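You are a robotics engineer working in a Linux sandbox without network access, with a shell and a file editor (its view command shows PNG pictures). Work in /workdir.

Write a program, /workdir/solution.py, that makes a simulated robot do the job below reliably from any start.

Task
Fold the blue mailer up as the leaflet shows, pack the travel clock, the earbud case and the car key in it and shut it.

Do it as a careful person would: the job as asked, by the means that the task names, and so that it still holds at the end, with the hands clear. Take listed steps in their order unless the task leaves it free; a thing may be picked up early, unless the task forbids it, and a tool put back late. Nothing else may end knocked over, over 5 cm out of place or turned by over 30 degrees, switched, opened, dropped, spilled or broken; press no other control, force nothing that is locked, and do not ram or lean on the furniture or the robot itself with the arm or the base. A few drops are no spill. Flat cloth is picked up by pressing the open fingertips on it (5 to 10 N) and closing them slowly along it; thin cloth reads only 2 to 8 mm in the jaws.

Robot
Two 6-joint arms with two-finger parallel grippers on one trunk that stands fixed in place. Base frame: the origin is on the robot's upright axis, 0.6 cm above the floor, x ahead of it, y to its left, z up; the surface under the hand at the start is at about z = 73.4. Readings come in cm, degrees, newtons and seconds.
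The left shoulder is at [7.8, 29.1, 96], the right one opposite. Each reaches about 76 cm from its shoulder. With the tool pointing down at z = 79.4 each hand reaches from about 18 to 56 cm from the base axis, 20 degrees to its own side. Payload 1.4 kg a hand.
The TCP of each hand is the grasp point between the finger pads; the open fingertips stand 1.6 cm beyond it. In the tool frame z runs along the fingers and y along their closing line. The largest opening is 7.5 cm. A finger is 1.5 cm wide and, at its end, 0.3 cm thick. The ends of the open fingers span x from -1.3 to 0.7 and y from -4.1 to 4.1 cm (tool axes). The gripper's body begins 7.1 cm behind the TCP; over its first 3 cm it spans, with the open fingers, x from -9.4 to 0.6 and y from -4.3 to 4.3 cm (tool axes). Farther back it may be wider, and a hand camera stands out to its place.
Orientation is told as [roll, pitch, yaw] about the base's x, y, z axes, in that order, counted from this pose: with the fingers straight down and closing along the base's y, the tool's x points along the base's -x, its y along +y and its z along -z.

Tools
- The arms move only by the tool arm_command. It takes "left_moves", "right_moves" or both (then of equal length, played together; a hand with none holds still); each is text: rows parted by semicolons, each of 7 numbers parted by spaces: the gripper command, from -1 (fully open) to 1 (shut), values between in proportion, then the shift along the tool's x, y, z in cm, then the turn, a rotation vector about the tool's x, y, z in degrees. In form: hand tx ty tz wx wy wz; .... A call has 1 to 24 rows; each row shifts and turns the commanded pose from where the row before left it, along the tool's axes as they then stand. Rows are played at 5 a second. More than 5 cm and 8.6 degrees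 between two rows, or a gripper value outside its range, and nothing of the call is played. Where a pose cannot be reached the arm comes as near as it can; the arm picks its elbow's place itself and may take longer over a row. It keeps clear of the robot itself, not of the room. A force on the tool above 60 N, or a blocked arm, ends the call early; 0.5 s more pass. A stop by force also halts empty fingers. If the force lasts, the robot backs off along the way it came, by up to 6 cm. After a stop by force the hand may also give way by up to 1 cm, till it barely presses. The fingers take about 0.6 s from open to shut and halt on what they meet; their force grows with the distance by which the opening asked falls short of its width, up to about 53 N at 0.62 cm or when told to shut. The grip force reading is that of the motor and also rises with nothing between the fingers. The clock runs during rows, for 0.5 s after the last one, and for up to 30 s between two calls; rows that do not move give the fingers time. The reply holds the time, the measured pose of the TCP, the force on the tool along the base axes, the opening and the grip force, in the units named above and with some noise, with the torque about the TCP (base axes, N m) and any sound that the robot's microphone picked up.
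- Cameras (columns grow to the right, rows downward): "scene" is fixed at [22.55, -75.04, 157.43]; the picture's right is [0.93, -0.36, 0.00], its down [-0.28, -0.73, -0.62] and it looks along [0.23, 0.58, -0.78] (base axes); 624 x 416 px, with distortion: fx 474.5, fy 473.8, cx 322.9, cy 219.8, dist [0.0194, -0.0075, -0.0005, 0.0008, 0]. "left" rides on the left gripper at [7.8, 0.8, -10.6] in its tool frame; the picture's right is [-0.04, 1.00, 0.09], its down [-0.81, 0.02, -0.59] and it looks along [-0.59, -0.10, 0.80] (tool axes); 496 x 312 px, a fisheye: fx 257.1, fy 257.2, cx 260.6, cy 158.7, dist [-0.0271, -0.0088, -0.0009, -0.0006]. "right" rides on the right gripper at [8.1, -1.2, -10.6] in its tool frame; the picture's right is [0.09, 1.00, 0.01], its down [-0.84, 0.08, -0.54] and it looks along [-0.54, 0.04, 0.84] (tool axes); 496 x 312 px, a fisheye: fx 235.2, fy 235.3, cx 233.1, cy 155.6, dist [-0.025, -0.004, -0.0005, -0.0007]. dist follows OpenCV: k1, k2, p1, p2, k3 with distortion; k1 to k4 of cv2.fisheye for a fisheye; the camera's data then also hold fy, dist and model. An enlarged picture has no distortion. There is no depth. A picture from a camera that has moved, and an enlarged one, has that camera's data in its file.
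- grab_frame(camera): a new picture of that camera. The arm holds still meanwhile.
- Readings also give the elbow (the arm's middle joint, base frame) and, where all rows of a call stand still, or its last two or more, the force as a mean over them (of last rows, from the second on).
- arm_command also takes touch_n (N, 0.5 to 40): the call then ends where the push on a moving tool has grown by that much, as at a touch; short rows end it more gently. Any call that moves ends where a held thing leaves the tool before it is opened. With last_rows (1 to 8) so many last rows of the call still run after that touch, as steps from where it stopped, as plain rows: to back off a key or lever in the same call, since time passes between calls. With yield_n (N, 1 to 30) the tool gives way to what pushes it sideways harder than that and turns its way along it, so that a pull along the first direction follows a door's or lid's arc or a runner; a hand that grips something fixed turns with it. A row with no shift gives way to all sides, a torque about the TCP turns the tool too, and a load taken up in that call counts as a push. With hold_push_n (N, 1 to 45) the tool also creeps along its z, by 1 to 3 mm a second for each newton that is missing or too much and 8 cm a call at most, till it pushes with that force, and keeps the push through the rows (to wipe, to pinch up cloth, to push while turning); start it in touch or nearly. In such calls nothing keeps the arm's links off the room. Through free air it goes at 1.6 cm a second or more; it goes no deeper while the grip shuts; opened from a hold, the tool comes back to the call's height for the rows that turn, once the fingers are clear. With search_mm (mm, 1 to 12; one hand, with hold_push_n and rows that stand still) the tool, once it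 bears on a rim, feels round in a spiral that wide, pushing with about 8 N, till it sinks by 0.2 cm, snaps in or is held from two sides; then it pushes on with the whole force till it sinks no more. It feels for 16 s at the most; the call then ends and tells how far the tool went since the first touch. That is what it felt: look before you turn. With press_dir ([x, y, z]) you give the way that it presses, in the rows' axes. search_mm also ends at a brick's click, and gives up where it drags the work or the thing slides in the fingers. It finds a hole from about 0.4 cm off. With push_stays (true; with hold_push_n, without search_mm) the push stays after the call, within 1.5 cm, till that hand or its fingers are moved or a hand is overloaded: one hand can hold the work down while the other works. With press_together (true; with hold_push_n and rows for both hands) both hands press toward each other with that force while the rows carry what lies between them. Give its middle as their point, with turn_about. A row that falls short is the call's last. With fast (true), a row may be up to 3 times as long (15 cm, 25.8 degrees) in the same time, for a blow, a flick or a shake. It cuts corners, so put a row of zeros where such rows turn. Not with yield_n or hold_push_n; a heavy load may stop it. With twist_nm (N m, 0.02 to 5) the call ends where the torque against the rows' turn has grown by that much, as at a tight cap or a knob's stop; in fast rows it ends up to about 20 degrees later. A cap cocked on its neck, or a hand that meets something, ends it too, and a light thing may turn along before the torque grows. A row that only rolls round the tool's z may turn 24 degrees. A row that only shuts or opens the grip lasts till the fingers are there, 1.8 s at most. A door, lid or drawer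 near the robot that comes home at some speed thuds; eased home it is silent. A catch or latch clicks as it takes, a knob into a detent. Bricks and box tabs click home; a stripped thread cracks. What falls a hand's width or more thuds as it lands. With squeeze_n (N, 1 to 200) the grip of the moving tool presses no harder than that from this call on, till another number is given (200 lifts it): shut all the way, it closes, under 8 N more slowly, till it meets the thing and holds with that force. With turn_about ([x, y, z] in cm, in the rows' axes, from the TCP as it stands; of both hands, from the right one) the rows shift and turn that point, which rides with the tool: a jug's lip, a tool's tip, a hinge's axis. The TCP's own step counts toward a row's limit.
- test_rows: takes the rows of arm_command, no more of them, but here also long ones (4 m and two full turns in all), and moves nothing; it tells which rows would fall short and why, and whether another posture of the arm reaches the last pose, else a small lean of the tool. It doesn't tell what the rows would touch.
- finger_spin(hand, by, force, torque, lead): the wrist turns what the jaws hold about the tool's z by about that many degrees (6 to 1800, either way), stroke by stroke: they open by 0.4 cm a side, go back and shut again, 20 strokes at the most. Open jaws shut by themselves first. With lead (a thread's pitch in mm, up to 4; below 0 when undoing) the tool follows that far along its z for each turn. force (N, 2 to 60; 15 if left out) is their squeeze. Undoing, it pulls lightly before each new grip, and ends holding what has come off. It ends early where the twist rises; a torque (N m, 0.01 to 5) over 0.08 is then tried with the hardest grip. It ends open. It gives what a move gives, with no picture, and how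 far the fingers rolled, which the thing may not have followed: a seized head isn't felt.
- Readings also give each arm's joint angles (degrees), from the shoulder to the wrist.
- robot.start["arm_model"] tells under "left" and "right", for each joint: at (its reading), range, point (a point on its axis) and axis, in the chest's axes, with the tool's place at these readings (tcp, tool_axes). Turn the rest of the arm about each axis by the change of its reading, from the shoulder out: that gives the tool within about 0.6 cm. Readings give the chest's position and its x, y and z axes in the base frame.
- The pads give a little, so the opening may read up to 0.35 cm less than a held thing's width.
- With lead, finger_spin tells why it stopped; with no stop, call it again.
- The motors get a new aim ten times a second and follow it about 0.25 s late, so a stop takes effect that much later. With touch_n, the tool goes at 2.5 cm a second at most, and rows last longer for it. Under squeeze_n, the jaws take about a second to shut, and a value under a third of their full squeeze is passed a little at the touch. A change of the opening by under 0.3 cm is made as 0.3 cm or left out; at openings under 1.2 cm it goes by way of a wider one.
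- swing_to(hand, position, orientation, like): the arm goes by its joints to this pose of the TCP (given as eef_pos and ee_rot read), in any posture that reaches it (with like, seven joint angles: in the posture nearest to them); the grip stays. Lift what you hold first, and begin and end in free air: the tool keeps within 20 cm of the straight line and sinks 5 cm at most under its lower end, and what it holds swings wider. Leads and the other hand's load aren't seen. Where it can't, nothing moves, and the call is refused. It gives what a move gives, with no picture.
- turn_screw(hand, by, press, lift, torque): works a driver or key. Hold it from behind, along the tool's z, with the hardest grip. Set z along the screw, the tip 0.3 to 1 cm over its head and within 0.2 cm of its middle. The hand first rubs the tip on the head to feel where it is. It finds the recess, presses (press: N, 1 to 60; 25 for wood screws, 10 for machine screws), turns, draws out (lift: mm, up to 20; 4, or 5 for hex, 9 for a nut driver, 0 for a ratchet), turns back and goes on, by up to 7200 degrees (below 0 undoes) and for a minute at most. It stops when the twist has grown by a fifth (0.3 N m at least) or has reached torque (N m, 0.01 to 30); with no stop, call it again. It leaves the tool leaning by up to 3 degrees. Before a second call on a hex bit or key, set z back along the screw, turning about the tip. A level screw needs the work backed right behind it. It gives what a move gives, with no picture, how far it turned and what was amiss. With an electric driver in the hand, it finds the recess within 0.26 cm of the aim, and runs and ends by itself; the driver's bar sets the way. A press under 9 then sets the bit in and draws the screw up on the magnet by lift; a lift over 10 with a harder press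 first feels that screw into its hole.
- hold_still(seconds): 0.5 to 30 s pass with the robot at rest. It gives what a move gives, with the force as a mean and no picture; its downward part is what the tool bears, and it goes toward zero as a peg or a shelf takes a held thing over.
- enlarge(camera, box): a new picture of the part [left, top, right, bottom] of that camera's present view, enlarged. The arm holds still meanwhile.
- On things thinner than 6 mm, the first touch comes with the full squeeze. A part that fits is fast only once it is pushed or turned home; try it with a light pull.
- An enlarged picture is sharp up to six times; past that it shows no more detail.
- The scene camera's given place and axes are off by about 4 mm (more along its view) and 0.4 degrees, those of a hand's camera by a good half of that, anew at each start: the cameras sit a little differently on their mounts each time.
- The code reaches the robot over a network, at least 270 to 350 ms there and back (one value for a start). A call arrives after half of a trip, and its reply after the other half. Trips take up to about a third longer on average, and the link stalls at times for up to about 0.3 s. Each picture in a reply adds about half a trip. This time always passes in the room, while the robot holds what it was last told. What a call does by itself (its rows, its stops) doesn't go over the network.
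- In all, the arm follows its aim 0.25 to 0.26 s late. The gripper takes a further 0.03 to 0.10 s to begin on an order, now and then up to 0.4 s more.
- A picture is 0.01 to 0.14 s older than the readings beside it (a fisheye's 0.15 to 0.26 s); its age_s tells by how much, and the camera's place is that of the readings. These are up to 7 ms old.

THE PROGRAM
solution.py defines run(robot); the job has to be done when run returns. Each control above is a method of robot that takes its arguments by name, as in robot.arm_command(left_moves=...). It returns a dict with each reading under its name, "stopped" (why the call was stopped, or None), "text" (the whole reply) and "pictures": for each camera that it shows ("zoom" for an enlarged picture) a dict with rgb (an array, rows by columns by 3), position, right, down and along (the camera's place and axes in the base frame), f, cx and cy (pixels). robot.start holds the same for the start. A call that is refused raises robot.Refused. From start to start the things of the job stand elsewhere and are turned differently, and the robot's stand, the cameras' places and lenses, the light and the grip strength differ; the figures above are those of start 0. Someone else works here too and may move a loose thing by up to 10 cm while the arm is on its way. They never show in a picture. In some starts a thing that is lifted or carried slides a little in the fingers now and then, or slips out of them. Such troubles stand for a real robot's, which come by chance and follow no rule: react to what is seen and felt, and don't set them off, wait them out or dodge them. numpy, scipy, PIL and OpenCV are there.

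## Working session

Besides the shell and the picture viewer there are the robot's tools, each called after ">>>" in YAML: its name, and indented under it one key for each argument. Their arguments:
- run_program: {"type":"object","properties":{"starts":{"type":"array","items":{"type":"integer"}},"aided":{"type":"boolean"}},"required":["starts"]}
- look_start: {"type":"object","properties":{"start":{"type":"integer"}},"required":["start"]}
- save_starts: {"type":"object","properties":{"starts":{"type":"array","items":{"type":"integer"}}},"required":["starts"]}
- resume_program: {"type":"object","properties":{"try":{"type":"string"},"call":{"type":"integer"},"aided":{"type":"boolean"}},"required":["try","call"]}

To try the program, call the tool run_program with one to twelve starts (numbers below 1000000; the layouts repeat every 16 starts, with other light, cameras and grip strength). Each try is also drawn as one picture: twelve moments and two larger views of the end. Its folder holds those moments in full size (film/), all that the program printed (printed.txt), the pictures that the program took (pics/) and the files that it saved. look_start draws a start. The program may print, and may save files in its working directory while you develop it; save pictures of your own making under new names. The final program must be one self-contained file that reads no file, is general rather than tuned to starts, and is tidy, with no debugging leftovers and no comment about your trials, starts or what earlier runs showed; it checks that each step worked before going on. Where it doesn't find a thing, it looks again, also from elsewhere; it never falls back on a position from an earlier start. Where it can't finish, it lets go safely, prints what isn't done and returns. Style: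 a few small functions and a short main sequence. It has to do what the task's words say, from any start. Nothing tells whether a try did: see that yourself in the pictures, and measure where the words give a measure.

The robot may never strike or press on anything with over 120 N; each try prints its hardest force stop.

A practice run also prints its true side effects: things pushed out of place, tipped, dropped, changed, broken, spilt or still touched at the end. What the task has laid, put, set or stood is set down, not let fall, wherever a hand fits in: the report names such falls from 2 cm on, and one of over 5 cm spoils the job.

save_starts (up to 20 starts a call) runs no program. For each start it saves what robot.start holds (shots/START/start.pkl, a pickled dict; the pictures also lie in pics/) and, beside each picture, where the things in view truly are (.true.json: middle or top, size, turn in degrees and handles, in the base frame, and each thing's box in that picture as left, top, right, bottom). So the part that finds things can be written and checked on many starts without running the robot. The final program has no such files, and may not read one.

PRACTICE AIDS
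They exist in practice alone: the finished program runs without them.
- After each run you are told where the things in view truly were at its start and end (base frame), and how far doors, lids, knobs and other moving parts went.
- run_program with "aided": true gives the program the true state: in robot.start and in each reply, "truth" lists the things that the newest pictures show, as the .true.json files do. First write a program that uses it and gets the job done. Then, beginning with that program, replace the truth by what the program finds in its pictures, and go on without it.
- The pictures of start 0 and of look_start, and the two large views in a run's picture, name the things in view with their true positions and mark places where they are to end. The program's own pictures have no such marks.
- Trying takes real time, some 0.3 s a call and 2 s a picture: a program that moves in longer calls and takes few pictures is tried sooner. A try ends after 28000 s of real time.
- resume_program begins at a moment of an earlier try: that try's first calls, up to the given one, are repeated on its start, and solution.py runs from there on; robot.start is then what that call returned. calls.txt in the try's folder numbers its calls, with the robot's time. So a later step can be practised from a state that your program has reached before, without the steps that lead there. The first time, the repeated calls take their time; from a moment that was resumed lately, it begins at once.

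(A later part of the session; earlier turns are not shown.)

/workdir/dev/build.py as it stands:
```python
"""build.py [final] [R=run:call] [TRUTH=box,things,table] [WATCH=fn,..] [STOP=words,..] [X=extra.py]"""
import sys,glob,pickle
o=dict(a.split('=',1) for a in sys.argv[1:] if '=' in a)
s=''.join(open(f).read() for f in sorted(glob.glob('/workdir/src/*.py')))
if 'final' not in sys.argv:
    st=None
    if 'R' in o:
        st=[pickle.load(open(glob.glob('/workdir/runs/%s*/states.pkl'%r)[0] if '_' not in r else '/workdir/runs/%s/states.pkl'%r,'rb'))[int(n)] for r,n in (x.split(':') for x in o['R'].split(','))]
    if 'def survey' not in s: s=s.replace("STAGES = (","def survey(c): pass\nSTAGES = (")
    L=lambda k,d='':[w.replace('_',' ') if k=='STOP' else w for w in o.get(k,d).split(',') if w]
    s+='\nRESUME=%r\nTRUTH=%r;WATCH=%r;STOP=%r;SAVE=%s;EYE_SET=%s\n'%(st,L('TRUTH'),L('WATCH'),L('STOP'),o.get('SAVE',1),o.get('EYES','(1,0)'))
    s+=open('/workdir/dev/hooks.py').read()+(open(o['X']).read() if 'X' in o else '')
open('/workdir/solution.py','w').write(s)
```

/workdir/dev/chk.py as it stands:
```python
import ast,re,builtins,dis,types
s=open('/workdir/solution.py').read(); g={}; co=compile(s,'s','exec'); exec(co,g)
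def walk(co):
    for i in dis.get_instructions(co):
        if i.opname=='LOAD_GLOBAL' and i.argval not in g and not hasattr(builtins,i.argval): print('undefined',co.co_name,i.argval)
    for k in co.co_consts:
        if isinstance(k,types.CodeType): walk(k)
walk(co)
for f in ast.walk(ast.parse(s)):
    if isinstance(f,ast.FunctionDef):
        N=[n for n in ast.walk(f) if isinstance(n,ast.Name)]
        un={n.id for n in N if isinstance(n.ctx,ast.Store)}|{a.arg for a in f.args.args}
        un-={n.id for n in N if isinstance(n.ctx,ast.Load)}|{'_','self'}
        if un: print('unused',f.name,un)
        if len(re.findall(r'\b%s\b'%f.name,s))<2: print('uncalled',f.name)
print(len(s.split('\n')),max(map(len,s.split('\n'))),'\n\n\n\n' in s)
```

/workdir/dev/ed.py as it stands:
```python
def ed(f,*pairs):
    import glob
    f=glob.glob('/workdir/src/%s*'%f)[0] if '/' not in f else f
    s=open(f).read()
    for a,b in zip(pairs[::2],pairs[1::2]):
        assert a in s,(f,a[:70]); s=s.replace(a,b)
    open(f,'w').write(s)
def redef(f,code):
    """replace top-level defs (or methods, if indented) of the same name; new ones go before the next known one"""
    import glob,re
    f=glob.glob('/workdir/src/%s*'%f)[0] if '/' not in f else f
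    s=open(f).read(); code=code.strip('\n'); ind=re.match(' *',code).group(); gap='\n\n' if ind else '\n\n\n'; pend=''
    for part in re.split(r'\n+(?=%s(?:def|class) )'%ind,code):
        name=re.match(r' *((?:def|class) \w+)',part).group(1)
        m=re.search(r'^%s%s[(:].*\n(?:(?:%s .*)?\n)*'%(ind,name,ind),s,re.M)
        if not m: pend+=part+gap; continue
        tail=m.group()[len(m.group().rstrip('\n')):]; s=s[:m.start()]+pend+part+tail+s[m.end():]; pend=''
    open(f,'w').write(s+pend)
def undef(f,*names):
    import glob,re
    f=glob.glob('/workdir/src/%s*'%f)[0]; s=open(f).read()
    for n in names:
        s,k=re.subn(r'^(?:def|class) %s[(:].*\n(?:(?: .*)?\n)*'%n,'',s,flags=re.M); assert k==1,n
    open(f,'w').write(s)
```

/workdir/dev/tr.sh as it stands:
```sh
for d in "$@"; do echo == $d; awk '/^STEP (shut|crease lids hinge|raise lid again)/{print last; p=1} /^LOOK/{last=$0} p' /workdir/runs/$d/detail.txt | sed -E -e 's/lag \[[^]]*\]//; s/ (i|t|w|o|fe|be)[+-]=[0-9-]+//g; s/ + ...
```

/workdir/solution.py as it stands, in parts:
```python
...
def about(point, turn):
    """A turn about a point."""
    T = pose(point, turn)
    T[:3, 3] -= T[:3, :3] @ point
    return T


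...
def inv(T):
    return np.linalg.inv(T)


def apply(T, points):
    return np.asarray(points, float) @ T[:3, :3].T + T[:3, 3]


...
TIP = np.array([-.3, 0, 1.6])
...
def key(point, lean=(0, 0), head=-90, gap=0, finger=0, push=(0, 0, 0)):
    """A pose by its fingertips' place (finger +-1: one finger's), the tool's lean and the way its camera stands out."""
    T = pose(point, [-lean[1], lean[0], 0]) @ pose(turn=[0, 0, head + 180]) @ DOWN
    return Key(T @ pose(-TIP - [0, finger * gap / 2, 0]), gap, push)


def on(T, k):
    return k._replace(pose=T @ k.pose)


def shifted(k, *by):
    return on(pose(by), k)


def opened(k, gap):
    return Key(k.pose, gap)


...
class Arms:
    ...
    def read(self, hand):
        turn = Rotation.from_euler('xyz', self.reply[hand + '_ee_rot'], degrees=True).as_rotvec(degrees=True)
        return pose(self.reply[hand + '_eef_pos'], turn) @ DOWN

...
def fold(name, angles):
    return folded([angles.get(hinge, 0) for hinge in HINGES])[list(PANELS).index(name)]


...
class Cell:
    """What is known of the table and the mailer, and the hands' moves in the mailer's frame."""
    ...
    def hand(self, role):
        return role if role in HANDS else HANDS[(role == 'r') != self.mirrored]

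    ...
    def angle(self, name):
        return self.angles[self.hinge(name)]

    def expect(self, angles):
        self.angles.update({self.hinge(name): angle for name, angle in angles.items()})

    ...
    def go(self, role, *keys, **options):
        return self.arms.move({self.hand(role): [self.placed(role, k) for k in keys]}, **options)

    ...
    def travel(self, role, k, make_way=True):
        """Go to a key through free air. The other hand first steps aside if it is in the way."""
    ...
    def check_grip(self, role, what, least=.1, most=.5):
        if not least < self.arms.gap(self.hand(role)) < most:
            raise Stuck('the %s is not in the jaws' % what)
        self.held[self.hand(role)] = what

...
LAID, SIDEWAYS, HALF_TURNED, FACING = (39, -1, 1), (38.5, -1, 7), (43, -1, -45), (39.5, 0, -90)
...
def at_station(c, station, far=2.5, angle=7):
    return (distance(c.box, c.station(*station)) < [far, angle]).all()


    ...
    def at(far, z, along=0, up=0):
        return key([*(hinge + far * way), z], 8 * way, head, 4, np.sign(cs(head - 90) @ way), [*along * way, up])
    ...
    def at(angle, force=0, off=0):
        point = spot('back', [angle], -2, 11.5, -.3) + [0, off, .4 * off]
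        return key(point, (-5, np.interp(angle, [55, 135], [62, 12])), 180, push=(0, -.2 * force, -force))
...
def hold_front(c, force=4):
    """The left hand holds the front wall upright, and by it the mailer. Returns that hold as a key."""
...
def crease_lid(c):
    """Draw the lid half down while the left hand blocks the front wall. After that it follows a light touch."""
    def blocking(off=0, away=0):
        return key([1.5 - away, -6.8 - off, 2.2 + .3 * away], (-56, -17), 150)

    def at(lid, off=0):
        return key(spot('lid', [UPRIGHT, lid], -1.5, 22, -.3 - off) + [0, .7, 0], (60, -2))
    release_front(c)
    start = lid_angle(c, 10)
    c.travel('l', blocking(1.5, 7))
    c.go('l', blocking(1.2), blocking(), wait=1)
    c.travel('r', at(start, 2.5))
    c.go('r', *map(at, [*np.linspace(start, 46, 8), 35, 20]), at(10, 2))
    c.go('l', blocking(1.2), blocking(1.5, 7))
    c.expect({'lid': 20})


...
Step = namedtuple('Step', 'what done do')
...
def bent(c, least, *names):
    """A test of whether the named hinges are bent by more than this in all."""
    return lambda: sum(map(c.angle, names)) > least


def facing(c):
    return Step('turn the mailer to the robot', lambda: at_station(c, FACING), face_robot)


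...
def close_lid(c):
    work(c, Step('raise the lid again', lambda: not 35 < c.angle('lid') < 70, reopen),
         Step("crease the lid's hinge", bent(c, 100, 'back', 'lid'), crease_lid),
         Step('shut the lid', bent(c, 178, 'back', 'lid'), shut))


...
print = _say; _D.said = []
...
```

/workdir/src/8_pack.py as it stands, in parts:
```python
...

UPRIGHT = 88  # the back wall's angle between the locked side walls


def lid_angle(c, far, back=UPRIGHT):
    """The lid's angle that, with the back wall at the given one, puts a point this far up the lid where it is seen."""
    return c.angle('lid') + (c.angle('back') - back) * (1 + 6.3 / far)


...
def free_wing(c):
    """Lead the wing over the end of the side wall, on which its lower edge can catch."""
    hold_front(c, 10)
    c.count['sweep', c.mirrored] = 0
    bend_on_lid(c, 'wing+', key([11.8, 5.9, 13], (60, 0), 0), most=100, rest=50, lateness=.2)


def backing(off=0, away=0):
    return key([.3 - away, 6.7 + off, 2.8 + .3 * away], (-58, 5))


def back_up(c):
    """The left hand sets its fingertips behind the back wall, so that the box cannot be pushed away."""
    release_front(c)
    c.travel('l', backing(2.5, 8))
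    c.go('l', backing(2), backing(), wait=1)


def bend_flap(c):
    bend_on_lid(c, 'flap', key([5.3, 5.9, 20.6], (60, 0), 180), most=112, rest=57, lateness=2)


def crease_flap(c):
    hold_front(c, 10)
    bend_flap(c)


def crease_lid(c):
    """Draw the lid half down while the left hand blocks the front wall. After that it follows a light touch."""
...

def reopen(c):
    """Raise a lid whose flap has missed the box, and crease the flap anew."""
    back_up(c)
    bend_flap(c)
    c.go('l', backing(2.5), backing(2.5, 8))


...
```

```bash
cd /workdir; bash dev/tr.sh 124_start94 | uniq
```

```text
== 124_start94

STEP crease lids hinge
#777 let_go left [-9.2 -6.3 8.8] F [0.6, -0.7, -0.3] gap 2.72 
LOOK #786 (39.8 0.1 -90) flap=51
#789 crease_lid l [ 1.5 -6.6 2.4] F [0.2, 0.2, 0.9] gap 0.0 | [ 0. 0.1 0. -0.2] t0 lid=-8
#792 crease_lid r [-1.4 7.8 16.3] F [-2.4, -0.2, -0.1] gap 0.0 | [-0.1 -0.1 0. 0.7] t0 lid=14
#794 crease_lid l [-5.5 -8.1 4.3] F [0.0, -0.4, -1.3] gap 0.0 | [-0.1 -0.1 0. 0.7] t0 lid=14
LOOK #803 (40.4 0.4 -92) lid=13 ERR [ 0.3 0. -0.4]
STEP lid
#805 back_up l [0.2 6.8 2.8] F [2.6, -0.6, -0.2] gap 0.0 
#808 r [-0.3 -2.6 14.3] F [0.6, -0.3, 1.8] gap 7.21 | [-0.3 -0.8 0. -0.6] t0 flap=66 lid=41
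#810 r [-0.3 -2.6 14.2] F [-1.7, -0.5, 1.2] gap 7.21 | [-0.3 -0.8 0. -0.6] t0 flap=66 lid=41
#812 r [ 0.1 -2.8 13. ] F [0.5, -0.1, 1.6] gap 6.6 | [-0.1 -0.2 0. 0.4] t0 flap=67 lid=46
#814 r [ 0.2 -2.9 12. ] F [-0.8, 1.0, 3.1] gap 6.21 | [-0.1 -0.1 0. 0.6] t0 flap=75 lid=50
#816 r [ 0.1 -2.4 11.9] F [-1.3, 1.0, 1.5] gap 5.73 | [-0.2 0.2 0. 1.2] t0 flap=85 lid=50
#818 r [ 0. -2.2 11.5] F [-1.8, -0.2, 2.2] gap 5.35 | [-0.3 0.4 0. 1.2] t0 flap=92 lid=51
#820 r [ 0.1 -2. 11.7] F [-0.8, 1.4, 2.0] gap 5.07 | [-0.3 0.5 0. 1.7] t0 flap=98 lid=50
#822 r [ 0. -1.7 11.5] F [-3.0, -0.8, 2.2] gap 5.07 | [-0.3 0.5 0. 1.5] t0 flap=102 lid=50
#824 l [0.2 7.3 2.7] F [4.4, 0.7, -1.1] gap 0.0 | [-0.3 0.5 0. 1.5] t0 flap=102 lid=50
#826 l [0.3 7.2 2.8] F [5.3, -1.1, -0.5] gap 0.0 | [-0.4 0.5 0. 1.7] t0 flap=103 lid=50
#828 r [-0. -1.7 11.1] F [-2.5, -0.2, 2.5] gap 5.07 | [-0.4 0.5 0. 1.7] t0 flap=108 lid=53
#830 r [-0.1 -2.1 10.7] F [-1.0, 1.0, 2.2] gap 5.06 | [-0.4 0.4 0. 1.7] t0 flap=108 lid=56
#832 r [-0. -2.5 10.1] F [-1.1, 3.5, 1.1] gap 5.06 | [-0.4 0.4 0. 1.9] t0 flap=107 lid=56
#834 r [-0. -2.7 9.5] F [-2.4, -0.2, 2.6] gap 5.06 | [-0.4 0.4 0. 1.9] t0 flap=107 lid=59
#836 r [-0. -2.9 9. ] F [-1.4, -0.1, 2.0] gap 5.06 | [-0.4 0.4 0. 1.9] t0 flap=107 lid=62
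#838 r [-0.1 -2.9 8.8] F [-3.3, -0.7, 2.3] gap 4.79 | [-0.4 0.4 0. 2.3] t0 flap=109 lid=63
#840 r [-0.2 -3.2 8.4] F [-2.4, -0.8, 3.5] gap 4.52 | [-0.5 0.3 0. 1.7] t0 flap=104 lid=68
#842 r [-0.2 -3.6 8.2] F [0.2, -0.3, 2.9] gap 5.18 | [-0.4 -0.2 0. 1. ] t0 flap=103 lid=70
#844 r [ 0. -4.6 7.6] F [-1.5, -1.4, 3.2] gap 5.93 | [-0.3 -0.8 0. 1. ] t0 flap=99 lid=78
#846 r [ 0.1 -5.2 7. ] F [-2.0, -0.7, 1.2] gap 6.23 | [-0.1 -1.3 0. 1.1] t0 flap=92 lid=88
#848 r [ 0.1 -5.3 6.8] F [-1.0, -1.2, 12.5] gap 6.61 | [-0.3 -1.2 0. 1.1] t0 flap=88 lid=91
#850 r [ 0.1 -5.3 12.6] F [-0.1, -0.9, -0.8] gap 6.63 | [-0.4 -1.1 0. 1.1] t0 flap=88 lid=91
#852 l [-7.9 9.2 4.8] F [-0.2, 0.2, -0.5] gap 0.0 | [-0.4 -1.1 0. 1.1] t0 flap=88 lid=91
LOOK #861 (39.4 1.0 -91) flap=88 lid=91
```

```bash
cd /workdir/dev; python3 - <<'E'
from ed import *
ed('8',"np.linspace(start, 46, 8), 35, 20]), at(10, 2))","np.linspace(start, 52, 8), 40, 25]), at(15, 2))")
ed('9',"bent(c, 100, 'back', 'lid')","bent(c, 98, 'back', 'lid')")
E
cat > /tmp/x.py <<'E'
_g2 = Cell.go
def _split(c, role, *keys, **k):
    def bend_on_lid():
        for part in (keys[:-4], keys[-4:-1], keys[-1:]): _g2(c, role, *part, **k)
    f = traceback.extract_stack()[-2].name
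    if f == 'bend_on_lid' and len(keys) > 4: return bend_on_lid()
    d = dict(_g2=_g2); exec('def %s(*a, **k): return _g2(*a, **k)' % f, d); return d[f](c, role, *keys, **k)
Cell.go = _split
def main(c):
    close_lid(c)
    print("done")
E
python3 build.py R=121_start94:844,121_start97:786,121_start217:772 WATCH=shut,bend_on_lid SAVE=0 X=/tmp/x.py && python3 -c "import ast;ast.parse(open('/workdir/solution.py').read());print('ok')"
```

```text
ok
```

>>> resume_program:
  try: "121_start97"
  call: 786
  aided: true

```text
start 97: the program ran to its end; ended at 1529 s after 70 calls; force stops 0; side effects: none; picture: runs/125_start97/film.png
truly, at the start (base frame, cm): blue mailer middle [38.7, 1.2, 74.9], turned 134.0 degrees; travel clock middle [47.5, 41.3, 75.7], turned -116.0 degrees; blue mailer inside top [38.5, 0.9, 75.0], turned 134.0 degrees; earbud case middle [32.5, 33.0, 75.9], turned -58.0 degrees; car key middle [49.3, -26.0, 75.6], turned 49.0 degrees; blue mailer back wall middle [32.2, -5.1, 74.9], turned to -0.0 degrees (shut 90.0, open 0.0); blue mailer right front ear middle [36.7, 16.1, 74.9], turned to -0.0 degrees (shut 90.0, open 0.0); blue mailer right back ear middle [23.9, 3.7, 74.9], turned to 0.0 degrees (shut 90.0, open 0.0); blue mailer lid middle [25.8, -11.3, 74.9], turned to -0.0 degrees (shut 90.0, open 0.0); blue mailer right lid wing middle [18.1, -3.4, 74.9], turned to 0.0 degrees (shut 90.0, open 0.0); blue mailer right wall top middle [27.3, 13.0, 74.9], turned to 0.0 degrees (shut 90.0, open 0.0); blue mailer right inner wall middle [24.9, 15.5, 74.9], turned to 0.0 degrees (shut 90.0, open 0.0); blue mailer right outer wall middle [29.7, 10.5, 74.9], turned to -0.0 degrees (shut 90.0, open 0.0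); blue mailer tuck flap middle [19.7, -17.2, 74.9], turned to -0.0 degrees (shut 90.0, open 0.0); blue mailer front wall middle [45.2, 7.4, 74.9], turned to 0.0 degrees (shut 90.0, open 0.0); blue mailer left back ear middle [40.8, -13.8, 74.9], turned to 0.0 degrees (shut 90.0, open 0.0)
truly, at the end (base frame, cm): blue mailer middle [40.0, 7.6, 74.9], turned -101.0 degrees; blue mailer left wall top middle [41.8, 17.0, 81.2], turned to 82.4 degrees (shut 90.0, open 0.0); blue mailer left front ear middle [38.6, 17.6, 77.9], turned to 89.5 degrees (shut 90.0, open 0.0); blue mailer front wall middle [34.2, 8.7, 78.0], turned to 89.3 degrees (shut 90.0, open 0.0); blue mailer left lid wing middle [41.8, 16.0, 78.6], turned to 92.4 degrees (shut 90.0, open 0.0); blue mailer tuck flap middle [34.5, 8.7, 77.9], turned to 88.2 degrees (shut 90.0, open 0.0); blue mailer left inner wall middle [41.8, 16.6, 78.2], turned to 96.9 degrees (shut 90.0, open 0.0); blue mailer lid middle [40.1, 7.6, 81.0], turned to 91.4 degrees (shut 90.0, open 0.0); blue mailer left outer wall middle [41.9, 17.3, 78.1], turned to 89.6 degrees (shut 90.0, open 0.0); blue mailer right wall top middle [38.2, -1.7, 81.2], turned to 82.1 degrees (shut 90.0, open 0.0); blue mailer right outer wall middle [38.2, -2.1, 78.1], turned to 89.6 degrees (shut 90.0, open 0.0); blue mailer right inner wall middle [38.3, -1.4, 78.2], turned to 97.2 degrees (shut 90.0, open 0.0); blue mailer right lid wing middle [38.5, -0.8, 78.6], turned to 92.4 degrees (shut 90.0, open 0.0); blue mailer back wall middle [45.8, 6.5, 78.1], turned to 90.9 degrees (shut 90.0, open 0.0)
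truly, parts that move: blue mailer back wall turns from 90 (shut) to 0 (open) degrees: -0 at the start, -0 to 161.8 on the way, 90.9 at the end; blue mailer right front ear turns from 90 (shut) to 0 (open) degrees: -0 at the start, -0 to 163.8 on the way, 89.5 at the end; blue mailer right back ear turns from 90 (shut) to 0 (open) degrees: 0 at the start, -78.9 to 162.3 on the way, 89.5 at the end; blue mailer lid turns from 90 (shut) to 0 (open) degrees: -0 at the start, -35.5 to 91.4 on the way, 91.4 at the end; blue mailer right lid wing turns from 90 (shut) to 0 (open) degrees: 0 at the start, 0 to 172 on the way, 92.4 at the end; blue mailer right wall top turns from 90 (shut) to 0 (open) degrees: 0 at the start, -0.3 to 98.1 on the way, 82.1 at the end; blue mailer right inner wall turns from 90 (shut) to 0 (open) degrees: 0 at the start, 0 to 99.1 on the way, 97.2 at the end; blue mailer right outer wall turns from 90 (shut) to 0 (open) degrees: -0 at the start, -0 to 90.3 on the way, 89.6 at the end
done
```

```bash
cd /workdir; bash dev/tr.sh 125_start97 | uniq | head -40
```

```text
== 125_start97

STEP raise lid again~
#788 back_up l [0.2 6.7 2.4] F [3.2, 0.3, -1.8] gap 0.0 
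#791 bend_on_lid r [ 5.3 -4.4 14.9] F [-0.8, 0.2, -1.3] gap 3.92 | [ 0.1 -0.2 0. -0.2] t0 lid=46
#793 bend_on_lid r [ 5.3 -1.1 17.6] F [-1.2, 0.1, -1.2] gap 3.94 | [ 0.1 -0.3 0. -0.2] t0 lid=33
#795 bend_on_lid r [ 5.4 -0.8 17.7] F [0.4, -0.8, 0.3] gap 0.22 | [-0.2 -0.7 0.1 1.5] t1 flap=39 lid=24
#797 bend_on_lid r [ 5.2 2.9 17.7] F [-2.4, 0.8, 0.8] gap 0.2 | [ 0.2 -0.2 0.5 0. ] t5 B=89 flap=75 lid=17
#799 bend_on_lid r [ 5.1 6.7 17.7] F [-4.8, 1.9, 5.0] gap 0.22 | [ 0.1 -0.3 1.3 -2.7] t12 B=89 flap=87 lid=10
#801 bend_on_lid r [ 5. 7.8 17.4] F [-6.1, 4.2, 5.1] gap 0.22 | [ 0.2 -0.9 2.4 -4.3] t22 B=89 flap=88 lid=16
#803 bend_on_lid r [ 5.4 6.1 19.2] F [-0.4, -0.7, -3.0] gap 0.22 | [-0.3 0.2 0.5 -0.5] t4 B=89 flap=48 lid=3
#805 bend_on_lid r [ 5.3 6.1 19.2] F [1.1, 0.0, -0.4] gap 3.01 | [-0.3 0.3 0. -2.7] t0 B=89 flap=47 lid=5
#807 bend_on_lid r [12.5 6.7 19.2] F [-1.2, 0.1, -1.0] gap 3.01 | [-6.9 1.2 0. -9.1] t0 B=89 flap=44 lid=9
#808 reopen l [-7.9 9.2 4.6] F [2.5, -0.5, -0.6] gap 0.0 
LOOK #817 (41.6 7.2 -100) lid=21
STEP lid~
#819 back_up l [0.2 6.6 2.4] F [2.2, 1.4, -1.2] gap 0.0 
#822 r [-0. -2.5 14.9] F [0.2, 0.9, 1.4] gap 7.33 | [ 0. -0.4 0. -0.1] t0 flap=49 lid=44
#823 r [-0. -2.5 14.9] F [0.1, 0.7, 0.5] gap 7.33 
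#824 r [ 0.1 -3. 13.4] F [-0.8, 0.8, 2.1] gap 6.82 
#825 r [-0. -3. 12.] F [-0.2, -1.0, 2.6] gap 6.25 
#826 r [-0.1 -2.5 11.7] F [-1.0, 0.8, 1.1] gap 5.69 
#827 r [-0.1 -2.2 11.6] F [-1.4, 0.5, 1.8] gap 5.2 
#828 r [-0. -1.9 11.4] F [-1.9, 1.4, 1.8] gap 4.93 
#829 r [ 0. -1.7 11.5] F [-2.5, 0.2, 2.3] gap 4.93 
#830 l [0.2 7.5 2.4] F [3.9, 0.1, -2.0] gap 0.0 
#831 l [0.3 7.4 2.7] F [5.5, -0.1, -1.9] gap 0.0 
#832 r [-0. -1.7 11.1] F [-1.8, 0.0, 1.5] gap 4.93 
#833 r [-0. -2. 10.4] F [-2.7, 0.0, 1.8] gap 4.93 
#834 r [-0. -2.3 10. ] F [-1.3, -0.4, 1.4] gap 4.93 
#835 r [-0. -2.6 9.3] F [-1.5, 0.2, 0.7] gap 4.93 
#836 r [-0. -2.8 8.7] F [-3.6, 1.0, 1.8] gap 4.93 
#837 r [ 0.1 -2.9 8.8] F [-3.1, 0.6, 0.1] gap 4.64 
#838 r [ 0.1 -3.1 8.6] F [-3.2, 1.6, 1.6] gap 4.63 
#839 r [-0.1 -3.1 8.4] F [-0.5, 0.3, 2.9] gap 5.24 
#840 r [-0.1 -4.3 7.7] F [-2.0, -0.1, 2.0] gap 5.92 
#841 r [ 0. -5.1 7.1] F [-1.4, 0.1, 1.2] gap 6.23 
#843 r [-0.1 -5.3 6.8] F [-2.5, 1.7, 15.0] gap 6.61 | [ 0.1 -1.1 0. -1.1] t0 flap=88 lid=91
#845 r [ 0. -5.3 12.6] F [-0.1, 0.5, -1.8] gap 6.62 | [ 0.1 -1.1 0. -0.9] t0 flap=88 lid=91
#847 l [-7.7 9.6 4.9] F [1.8, 1.1, -1.2] gap 0.0 | [ 0.1 -1.1 0. -0.9] t0 flap=88 lid=91
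```

```bash
cd /workdir/dev; python3 - <<'E'
from ed import *
redef('8','''def bend_on_lid(c, name, most, rest, lateness):
    """Take a panel of the lid between the jaws, bend it and the lid to the first pair of angles, and let go at the
    second. A lid that hangs too low for the wrist is first lifted with the open jaws."""
    def at(angle, lid, gap=0, away=0, low=0):
        T = fold(name, {'back': UPRIGHT, 'lid': lid + low, name: angle}) @ inv(fold('back', {'back': 90}))
        k = on(T, shifted(opened(LID_HOLDS[name], gap), away, 0, 0))
        return on(about(apply(k.pose, TIP), [-low, 0, 0]), k)

    def arc(a, b, power, count):
        return [at(*(a + np.subtract(b, a) * [s, s ** power])) for s in np.linspace(0, 1, count)]
    seen = lid_angle(c, apply(LID_HOLDS[name].pose, TIP)[2] - 6.6)
    start = c.angle(name), min(seen, 65 - c.angle(name))
    c.travel('r', at(*start, 4, 6, seen - start[1]))
    c.go('r', *[at(*start, 4, 0, low) for low in np.arange(seen - start[1], -1, -6)], at(*start), wait=3, squeeze_n=200)
    c.check_grip('r', name.strip('+'))
    c.go('r', *arc(start, most, lateness, 12), wait=1)
    c.go('r', *arc(most, rest, 2, 6), *[at(*rest, 3)] * 3, at(*rest, 3, 7))
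    c.held[c.hand('r')] = None
    c.expect({name: rest[0] - 5, 'lid': rest[1]})
''')
ed('8',"""UPRIGHT = 88  # the back wall's angle between the locked side walls
""","""UPRIGHT = 88  # the back wall's angle between the locked side walls
LID_HOLDS = {'wing+': key([11.8, 5.9, 13], (60, 0), 0), 'flap': key([5.3, 5.9, 20.6], (60, 0), 180)}
""")
ed('8',"""    bend_on_lid(c, 'wing+', key([11.8, 5.9, 13], (60, 0), 0), most=100, rest=50, lateness=.2)
""","""    bend_on_lid(c, 'wing+', most=(100, -30), rest=(50, -9), lateness=.2)
""")
undef('8','bend_flap'); undef('8','crease_flap')
ed('8','''def backing(off=0''','''def crease_flap(c):
    hold_front(c, 10)
    bend_on_lid(c, 'flap', most=(112, -30), rest=(57, -9), lateness=2)


def backing(off=0''')
redef('8','''def reopen(c):
    """Raise a lid whose flap has missed the box."""
    back_up(c)
    bend_on_lid(c, 'flap', most=(55, -3), rest=(47, 18), lateness=1)
    c.go('l', backing(2.5), backing(2.5, 8))
''')
ed('9','''         Step("crease the lid's hinge",''','''         facing(c)._replace(done=lambda: c.angle('lid') > 35 or at_station(c, FACING, 4, 15)),
         Step("crease the lid's hinge",''')
E
sed -n '/^def free_wing/,/^def shut/p' ../src/8_pack.py | grep "^def"; python3 build.py final && python3 chk.py; python3 build.py R=121_start94:844,121_start97:786,121_start217:772 WATCH=shut,bend_on_lid SAVE=0 X=/tmp/x.py && python3 -c "import ast;ast.parse(open('/workdir/solution.py').read());print('ok')"
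```

```text
def free_wing(c):
def crease_flap(c):
def backing(off=0, away=0):
def back_up(c):
def crease_lid(c):
def reopen(c):
def shut(c):
uncalled run
1866 120 False
ok
```

>>> resume_program:
  try: "121_start217"
  call: 772
  aided: true

```text
start 217: the program ran to its end; ended at 1555 s after 70 calls; force stops 0; side effects: none; picture: runs/126_start217/film.png
truly, at the start (base frame, cm): blue mailer middle [45.7, -8.9, 74.5], turned -32.0 degrees; travel clock middle [33.7, 18.9, 75.3], turned 125.0 degrees; blue mailer inside top [45.9, -8.6, 74.7], turned -32.0 degrees; earbud case middle [45.5, 25.3, 75.5], turned 83.0 degrees; car key middle [28.8, -40.8, 75.2], turned -50.0 degrees; blue mailer left inner wall middle [28.9, 1.7, 74.5], turned to 0.0 degrees (shut 90.0, open 0.0); blue mailer left back ear middle [40.2, 5.1, 74.5], turned to 0.0 degrees (shut 90.0, open 0.0); blue mailer left wall top middle [31.8, -0.1, 74.5], turned to 0.0 degrees (shut 90.0, open 0.0); blue mailer left lid wing middle [46.0, 12.2, 74.5], turned to 0.0 degrees (shut 90.0, open 0.0); blue mailer left outer wall middle [34.7, -2.0, 74.5], turned to -0.0 degrees (shut 90.0, open 0.0); blue mailer left front ear middle [30.7, -10.0, 74.5], turned to -0.0 degrees (shut 90.0, open 0.0); blue mailer front wall middle [40.9, -16.5, 74.5], turned to 0.0 degrees (shut 90.0, open 0.0); blue mailer back wall middle [50.6, -1.2, 74.5], turned to -0.0 degrees (shut 90.0, open 0.0); blue mailer lid middle [55.3, 6.3, 74.5], turned to -0.0 degrees (shut 90.0, open 0.0); blue mailer right front ear middle [51.2, -22.9, 74.5], turned to -0.0 degrees (shut 90.0, open 0.0); blue mailer tuck flap middle [59.8, 13.5, 74.5], turned to -0.0 degrees (shut 90.0, open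 0.0)
truly, at the end (base frame, cm): blue mailer middle [39.4, -2.8, 74.5], turned -83.0 degrees; blue mailer right wall top middle [40.6, -12.2, 80.9], turned to 81.4 degrees (shut 90.0, open 0.0); blue mailer right outer wall middle [40.7, -12.5, 77.7], turned to 89.6 degrees (shut 90.0, open 0.0); blue mailer right lid wing middle [40.5, -11.3, 78.3], turned to 92.5 degrees (shut 90.0, open 0.0); blue mailer left wall top middle [38.1, 6.7, 80.9], turned to 81.9 degrees (shut 90.0, open 0.0); blue mailer right inner wall middle [40.6, -11.8, 77.8], turned to 97.9 degrees (shut 90.0, open 0.0); blue mailer left outer wall middle [38.1, 7.0, 77.7], turned to 89.6 degrees (shut 90.0, open 0.0); blue mailer left inner wall middle [38.2, 6.3, 77.8], turned to 97.4 degrees (shut 90.0, open 0.0); blue mailer lid middle [39.4, -2.8, 80.6], turned to 91.2 degrees (shut 90.0, open 0.0); blue mailer front wall middle [33.5, -3.5, 77.7], turned to 89.2 degrees (shut 90.0, open 0.0); blue mailer tuck flap middle [33.8, -3.5, 77.6], turned to 88.4 degrees (shut 90.0, open 0.0); blue mailer back wall middle [45.2, -2.0, 77.7], turned to 91.2 degrees (shut 90.0, open 0.0)
truly, parts that move: blue mailer left inner wall turns from 90 (shut) to 0 (open) degrees: 0 at the start, 0 to 109.5 on the way, 97.4 at the end; blue mailer left back ear turns from 90 (shut) to 0 (open) degrees: 0 at the start, -78.9 to 162 on the way, 89.5 at the end; blue mailer left wall top turns from 90 (shut) to 0 (open) degrees: 0 at the start, -1.3 to 98.9 on the way, 81.9 at the end; blue mailer left lid wing turns from 90 (shut) to 0 (open) degrees: 0 at the start, 0 to 172 on the way, 91.7 at the end; blue mailer left outer wall turns from 90 (shut) to 0 (open) degrees: -0 at the start, -0 to 90.4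 on the way, 89.6 at the end; blue mailer left front ear turns from 90 (shut) to 0 (open) degrees: -0 at the start, -0 to 165.8 on the way, 89.5 at the end; blue mailer front wall turns from 90 (shut) to 0 (open) degrees: 0 at the start, 0 to 91.2 on the way, 89.2 at the end; blue mailer back wall turns from 90 (shut) to 0 (open) degrees: -0 at the start, -0.1 to 161.7 on the way, 91.2 at the end
done
```

```bash
cd /workdir; bash dev/tr.sh 126_start217 | uniq | grep "|\|LOOK\|STEP" | head -30
```

```text
STEP raise lid again
#777 bend_on_lid r [ 5.3 -3.8 15.8] F [-0.7, 0.2, -1.7] gap 3.98 | [-0. -0.4 0. 0.1] t0 lid=41
#779 bend_on_lid r [ 5.3 -0.3 18.2] F [-0.9, -0.8, -1.8] gap 3.98 | [ 0. -0.4 0. 0.4] t0 lid=29
#781 bend_on_lid r [ 5.3 -0.1 18.3] F [-0.7, -0.2, 0.6] gap 0.2 | [ 0.4 -1. 0.6 -2.1] t2 flap=42 lid=23
#783 bend_on_lid r [ 5.3 3. 19.1] F [-2.0, -0.6, -1.7] gap 0.2 | [ 0.5 -1.1 1.5 -1.9] t10 flap=46 lid=19
#785 bend_on_lid r [ 5.3 4.4 19.2] F [-3.5, -0.3, -1.4] gap 0.2 | [ 0.5 -1.4 1.8 -1.4] t13 flap=49 lid=15
#787 bend_on_lid r [ 5.3 4.8 19.3] F [-1.6, 0.4, -1.0] gap 0.2 | [ 0.5 -1.3 1.7 -1.4] t12 flap=49 lid=12
#789 bend_on_lid r [ 5.4 0.5 18.3] F [0.6, -0.1, -1.8] gap 0.2 | [ 0.7 -0.6 0.2 -2.2] t1 lid=18
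#791 bend_on_lid r [ 5.3 0.4 18.4] F [1.3, -0.3, -1.3] gap 3.0 | [ 0.7 -0.4 0. -1. ] t0 lid=24
#793 bend_on_lid r [12.3 0.6 18.5] F [-0.1, 0.7, -1.3] gap 3.0 | [ 3.3 -1. 0. 2.1] t0 lid=30
LOOK #803 (39.5 -3.0 -83) lid=30
STEP lid
#808 r [-0. -2.5 14.8] F [-3.3, -0.5, -0.7] gap 7.49 | [ 0. -0.3 0. 0.3] t0 flap=52 lid=44
#829 r [-0. -4.9 6.8] F [0.5, -0.5, 17.0] gap 6.59 | [-0.2 -0.3 0. 0.1] t0 flap=88 lid=91
#831 r [ 0.2 -5.2 12.6] F [0.5, 0.1, -0.4] gap 6.59 | [-0.2 -0.3 0. 0.2] t0 flap=88 lid=91
#833 l [-7.8 9.2 5.1] F [1.9, -0.7, -1.7] gap 0.0 | [-0.2 -0.3 0. 0.2] t0 flap=88 lid=91
LOOK #842 (39.2 -2.8 -82) flap=88 lid=91
```

```bash
cd /workdir/dev; python3 - <<'E'
from ed import *
ed('8',"def bend_on_lid(c, name, most, rest, lateness):","def bend_on_lid(c, name, most, rest, lateness=1, slack=3):")
ed('8',"*[at(*rest, 3)] * 3, at(*rest, 3, 7))","*[at(*rest, slack)] * 3, at(*rest, slack, 7))")
ed('8',"most=(55, -3), rest=(47, 18), lateness=1)","most=(60, -7), rest=(47, 18), slack=6)")
E
python3 build.py final && python3 chk.py && cd .. && cp solution.py solution_final_v5.py && cp -r src src_bak_17
```

```text
uncalled run
1866 120 False
```

>>> run_program:
  starts: [200,202,203,206,208,209,211,214,228,229,231,233]

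```text
start 200: the program ran to its end; ended at 1480 s after 781 calls; force stops 0; side effects: none; picture: runs/127_start200/film.png
truly, at the start (base frame, cm): blue mailer middle [40.1, 9.6, 73.5], turned -112.0 degrees; travel clock middle [52.6, 41.3, 74.2], turned -87.0 degrees; blue mailer inside top [40.5, 9.4, 73.7], turned -112.0 degrees; earbud case middle [25.8, 42.6, 74.5], turned -94.0 degrees; car key middle [44.0, -30.1, 74.2], turned -148.0 degrees; blue mailer left front ear middle [36.5, 24.2, 73.5], turned to -0.0 degrees (shut 90.0, open 0.0); blue mailer right front ear middle [27.3, 1.8, 73.5], turned to -0.0 degrees (shut 90.0, open 0.0); blue mailer right wall top middle [33.9, -5.7, 73.5], turned to 0.0 degrees (shut 90.0, open 0.0); blue mailer right inner wall middle [32.6, -8.8, 73.5], turned to 0.0 degrees (shut 90.0, open 0.0); blue mailer right outer wall middle [35.2, -2.4, 73.5], turned to -0.0 degrees (shut 90.0, open 0.0); blue mailer left inner wall middle [47.7, 28.0, 73.5], turned to 0.0 degrees (shut 90.0, open 0.0); blue mailer left wall top middle [46.4, 24.8, 73.5], turned to 0.0 degrees (shut 90.0, open 0.0); blue mailer left outer wall middle [45.1, 21.6, 73.5], turned to -0.0 degrees (shut 90.0, open 0.0); blue mailer front wall middle [31.8, 13.0, 73.5], turned to 0.0 degrees (shut 90.0, open 0.0); blue mailer right back ear middle [43.8, -5.0, 73.5], turned to 0.0 degrees (shut 90.0, open 0.0); blue mailer left back ear middle [53.0, 17.4, 73.5], turned to 0.0 degrees (shut 90.0, open 0.0)
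truly, at the end (base frame, cm): blue mailer right wall top middle [40.4, -10.3, 79.9], turned to 80.7 degrees (shut 90.0, open 0.0); blue mailer left wall top middle [41.0, 8.7, 79.9], turned to 80.0 degrees (shut 90.0, open 0.0); blue mailer left outer wall middle [41.0, 9.0, 76.7], turned to 89.6 degrees (shut 90.0, open 0.0); blue mailer right outer wall middle [40.4, -10.7, 76.7], turned to 89.6 degrees (shut 90.0, open 0.0); blue mailer right lid wing middle [40.5, -9.5, 77.2], turned to 91.7 degrees (shut 90.0, open 0.0); blue mailer left lid wing middle [41.0, 7.8, 77.2], turned to 92.8 degrees (shut 90.0, open 0.0); blue mailer right inner wall middle [40.5, -10.0, 76.8], turned to 98.6 degrees (shut 90.0, open 0.0); blue mailer left inner wall middle [41.0, 8.3, 76.8], turned to 99.2 degrees (shut 90.0, open 0.0); blue mailer lid middle [40.7, -0.8, 79.6], turned to 91.1 degrees (shut 90.0, open 0.0); blue mailer front wall middle [34.8, -0.7, 76.6], turned to 89.2 degrees (shut 90.0, open 0.0); blue mailer tuck flap middle [35.1, -0.7, 76.5], turned to 88.5 degrees (shut 90.0, open 0.0); blue mailer back wall middle [46.6, -1.0, 76.7], turned to 91.2 degrees (shut 90.0, open 0.0)
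truly, parts that move: blue mailer left front ear turns from 90 (shut) to 0 (open) degrees: -0 at the start, -0 to 165.3 on the way, 89.5 at the end; blue mailer right front ear turns from 90 (shut) to 0 (open) degrees: -0 at the start, -0 to 165.4 on the way, 89.5 at the end; blue mailer right wall top turns from 90 (shut) to 0 (open) degrees: 0 at the start, 0 to 84.9 on the way, 80.7 at the end; blue mailer right inner wall turns from 90 (shut) to 0 (open) degrees: 0 at the start, 0 to 109.5 on the way, 98.6 at the end; blue mailer right outer wall turns from 90 (shut) to 0 (open) degrees: -0 at the start, -0 to 90.4 on the way, 89.6 at the end; blue mailer left inner wall turns from 90 (shut) to 0 (open) degrees: 0 at the start, 0 to 109.1 on the way, 99.2 at the end; blue mailer left wall top turns from 90 (shut) to 0 (open) degrees: 0 at the start, -2.3 to 80.5 on the way, 80 at the end; blue mailer left outer wall turns from 90 (shut) to 0 (open) degrees: -0 at the start, -0.1 to 90.4 on the way, 89.6 at the end
To pack the travel clock: the travel clock is not in the jaws
The mailer is folded, packed and shut.

start 202: the program ran to its end; ended at 1447 s after 762 calls; force stops 0; side effects: none; picture: runs/127_start202/film.png
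truly, at the start (base frame, cm): blue mailer middle [33.4, -5.0, 73.8], turned -154.0 degrees; travel clock middle [43.1, 26.6, 74.6], turned -70.0 degrees; blue mailer inside top [33.6, -5.3, 73.9], turned -154.0 degrees; earbud case middle [24.6, -55.1, 74.6], turned -145.0 degrees; car key middle [26.9, 30.9, 74.5], turned -154.0 degrees; blue mailer left front ear middle [40.3, 8.4, 73.8], turned to -0.0 degrees (shut 90.0, open 0.0); blue mailer front wall middle [29.4, 3.1, 73.8], turned to 0.0 degrees (shut 90.0, open 0.0); blue mailer right back ear middle [26.5, -18.3, 73.8], turned to 0.0 degrees (shut 90.0, open 0.0); blue mailer back wall middle [37.5, -13.1, 73.8], turned to -0.0 degrees (shut 90.0, open 0.0); blue mailer left outer wall middle [45.1, 0.8, 73.8], turned to -0.0 degrees (shut 90.0, open 0.0); blue mailer right outer wall middle [21.8, -10.7, 73.8], turned to -0.0 degrees (shut 90.0, open 0.0); blue mailer left wall top middle [48.2, 2.3, 73.8], turned to 0.0 degrees (shut 90.0, open 0.0); blue mailer left inner wall middle [51.3, 3.9, 73.8], turned to 0.0 degrees (shut 90.0, open 0.0); blue mailer right wall top middle [18.7, -12.3, 73.8], turned to -0.0 degrees (shut 90.0, open 0.0); blue mailer right lid wing middle [31.5, -26.0, 73.8], turned to 0.0 degrees (shut 90.0, open 0.0); blue mailer lid middle [41.4, -21.1, 73.8], turned to -0.0 degrees (shut 90.0, open 0.0)
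truly, at the end (base frame, cm): blue mailer middle [40.8, -1.4, 73.8], turned -91.0 degrees; blue mailer right wall top middle [40.5, -10.9, 80.1], turned to 81.7 degrees (shut 90.0, open 0.0); blue mailer left wall top middle [41.0, 8.2, 80.1], turned to 81.7 degrees (shut 90.0, open 0.0); blue mailer right front ear middle [37.2, -10.8, 76.8], turned to 89.5 degrees (shut 90.0, open 0.0); blue mailer right outer wall middle [40.5, -11.2, 77.0], turned to 89.6 degrees (shut 90.0, open 0.0); blue mailer right lid wing middle [40.6, -9.9, 77.5], turned to 92.7 degrees (shut 90.0, open 0.0); blue mailer right inner wall middle [40.5, -10.5, 77.1], turned to 97.6 degrees (shut 90.0, open 0.0); blue mailer left outer wall middle [41.0, 8.5, 77.0], turned to 89.6 degrees (shut 90.0, open 0.0); blue mailer left inner wall middle [41.0, 7.8, 77.1], turned to 97.6 degrees (shut 90.0, open 0.0); blue mailer lid middle [40.8, -1.4, 79.8], turned to 91.1 degrees (shut 90.0, open 0.0); blue mailer front wall middle [34.8, -1.2, 76.9], turned to 89.2 degrees (shut 90.0, open 0.0); blue mailer tuck flap middle [35.1, -1.2, 76.8], turned to 88.5 degrees (shut 90.0, open 0.0); blue mailer back wall middle [46.6, -1.5, 76.9], turned to 91.2 degrees (shut 90.0, open 0.0)
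truly, parts that move: blue mailer left front ear turns from 90 (shut) to 0 (open) degrees: -0 at the start, -0 to 166.5 on the way, 89.5 at the end; blue mailer front wall turns from 90 (shut) to 0 (open) degrees: 0 at the start, 0 to 91.2 on the way, 89.2 at the end; blue mailer right back ear turns from 90 (shut) to 0 (open) degrees: 0 at the start, -78.9 to 160.3 on the way, 89.5 at the end; blue mailer back wall turns from 90 (shut) to 0 (open) degrees: -0 at the start, -0.2 to 161.9 on the way, 91.2 at the end; blue mailer left outer wall turns from 90 (shut) to 0 (open) degrees: -0 at the start, -0 to 90.4 on the way, 89.6 at the end; blue mailer right outer wall turns from 90 (shut) to 0 (open) degrees: -0 at the start, -0 to 90.4 on the way, 89.6 at the end; blue mailer left wall top turns from 90 (shut) to 0 (open) degrees: 0 at the start, 0 to 99.5 on the way, 81.7 at the end; blue mailer left inner wall turns from 90 (shut) to 0 (open) degrees: 0 at the start, 0 to 98.8 on the way, 97.6 at the end
The mailer is folded, packed and shut.

start 203: the program ran to its end; ended at 1430 s after 784 calls; force stops 0; side effects: none; picture: runs/127_start203/film.png
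truly, at the start (base frame, cm): blue mailer middle [45.9, -11.2, 73.2], turned 137.0 degrees; travel clock middle [58.8, 10.3, 73.9], turned -103.0 degrees; blue mailer inside top [45.7, -11.5, 73.3], turned 137.0 degrees; earbud case middle [44.0, -40.5, 74.1], turned 80.0 degrees; car key middle [39.7, 19.7, 73.9], turned -140.0 degrees; blue mailer lid middle [33.7, -24.4, 73.2], turned to -0.0 degrees (shut 90.0, open 0.0); blue mailer right inner wall middle [31.3, 2.3, 73.2], turned to -0.0 degrees (shut 90.0, open 0.0); blue mailer right wall top middle [33.9, 0.0, 73.2], turned to -0.0 degrees (shut 90.0, open 0.0); blue mailer right lid wing middle [25.6, -16.9, 73.2], turned to -0.0 degrees (shut 90.0, open 0.0); blue mailer tuck flap middle [27.9, -30.6, 73.2], turned to -0.0 degrees (shut 90.0, open 0.0); blue mailer back wall middle [39.8, -17.9, 73.2], turned to -0.0 degrees (shut 90.0, open 0.0); blue mailer right outer wall middle [36.4, -2.4, 73.2], turned to -0.0 degrees (shut 90.0, open 0.0); blue mailer right front ear middle [43.1, 3.5, 73.2], turned to -0.0 degrees (shut 90.0, open 0.0); blue mailer right back ear middle [31.0, -9.5, 73.2], turned to -0.0 degrees (shut 90.0, open 0.0); blue mailer left lid wing middle [41.8, -31.9, 73.2], turned to 0.0 degrees (shut 90.0, open 0.0); blue mailer left back ear middle [48.8, -26.0, 73.2], turned to 0.0 degrees (shut 90.0, open 0.0)
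truly, at the end (base frame, cm): blue mailer middle [41.2, -0.4, 73.2], turned -89.0 degrees; blue mailer right wall top middle [41.3, -10.0, 79.5], turned to 82.4 degrees (shut 90.0, open 0.0); blue mailer left wall top middle [41.1, 9.1, 79.6], turned to 80.8 degrees (shut 90.0, open 0.0); blue mailer right front ear middle [38.0, -10.0, 76.3], turned to 89.5 degrees (shut 90.0, open 0.0); blue mailer right outer wall middle [41.3, -10.3, 76.4], turned to 89.6 degrees (shut 90.0, open 0.0); blue mailer right lid wing middle [41.3, -9.0, 76.9], turned to 92.4 degrees (shut 90.0, open 0.0); blue mailer right inner wall middle [41.3, -9.6, 76.5], turned to 96.9 degrees (shut 90.0, open 0.0); blue mailer left outer wall middle [41.1, 9.4, 76.4], turned to 89.6 degrees (shut 90.0, open 0.0); blue mailer left lid wing middle [41.1, 8.2, 76.9], turned to 91.3 degrees (shut 90.0, open 0.0); blue mailer left inner wall middle [41.1, 8.7, 76.5], turned to 98.5 degrees (shut 90.0, open 0.0); blue mailer lid middle [41.2, -0.4, 79.3], turned to 91.2 degrees (shut 90.0, open 0.0); blue mailer front wall middle [35.2, -0.5, 76.3], turned to 89.2 degrees (shut 90.0, open 0.0); blue mailer tuck flap middle [35.5, -0.5, 76.2], turned to 88.4 degrees (shut 90.0, open 0.0); blue mailer back wall middle [47.0, -0.4, 76.4], turned to 91.1 degrees (shut 90.0, open 0.0)
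truly, parts that move: blue mailer lid turns from 90 (shut) to 0 (open) degrees: -0 at the start, -34.5 to 91.2 on the way, 91.2 at the end; blue mailer right inner wall turns from 90 (shut) to 0 (open) degrees: -0 at the start, -0 to 100.2 on the way, 96.9 at the end; blue mailer right wall top turns from 90 (shut) to 0 (open) degrees: -0 at the start, -1.5 to 97.4 on the way, 82.4 at the end; blue mailer right lid wing turns from 90 (shut) to 0 (open) degrees: -0 at the start, -0 to 172 on the way, 92.4 at the end; blue mailer tuck flap turns from 90 (shut) to 0 (open) degrees: -0 at the start, -41.6 to 113.1 on the way, 88.4 at the end; blue mailer back wall turns from 90 (shut) to 0 (open) degrees: -0 at the start, -0 to 161.8 on the way, 91.1 at the end; blue mailer right outer wall turns from 90 (shut) to 0 (open) degrees: -0 at the start, -0.4 to 90.4 on the way, 89.6 at the end; blue mailer right front ear turns from 90 (shut) to 0 (open) degrees: -0 at the start, -0 to 166.2 on the way, 89.5 at the end
To move the earbud case out of the way: the earbud case is not in the jaws
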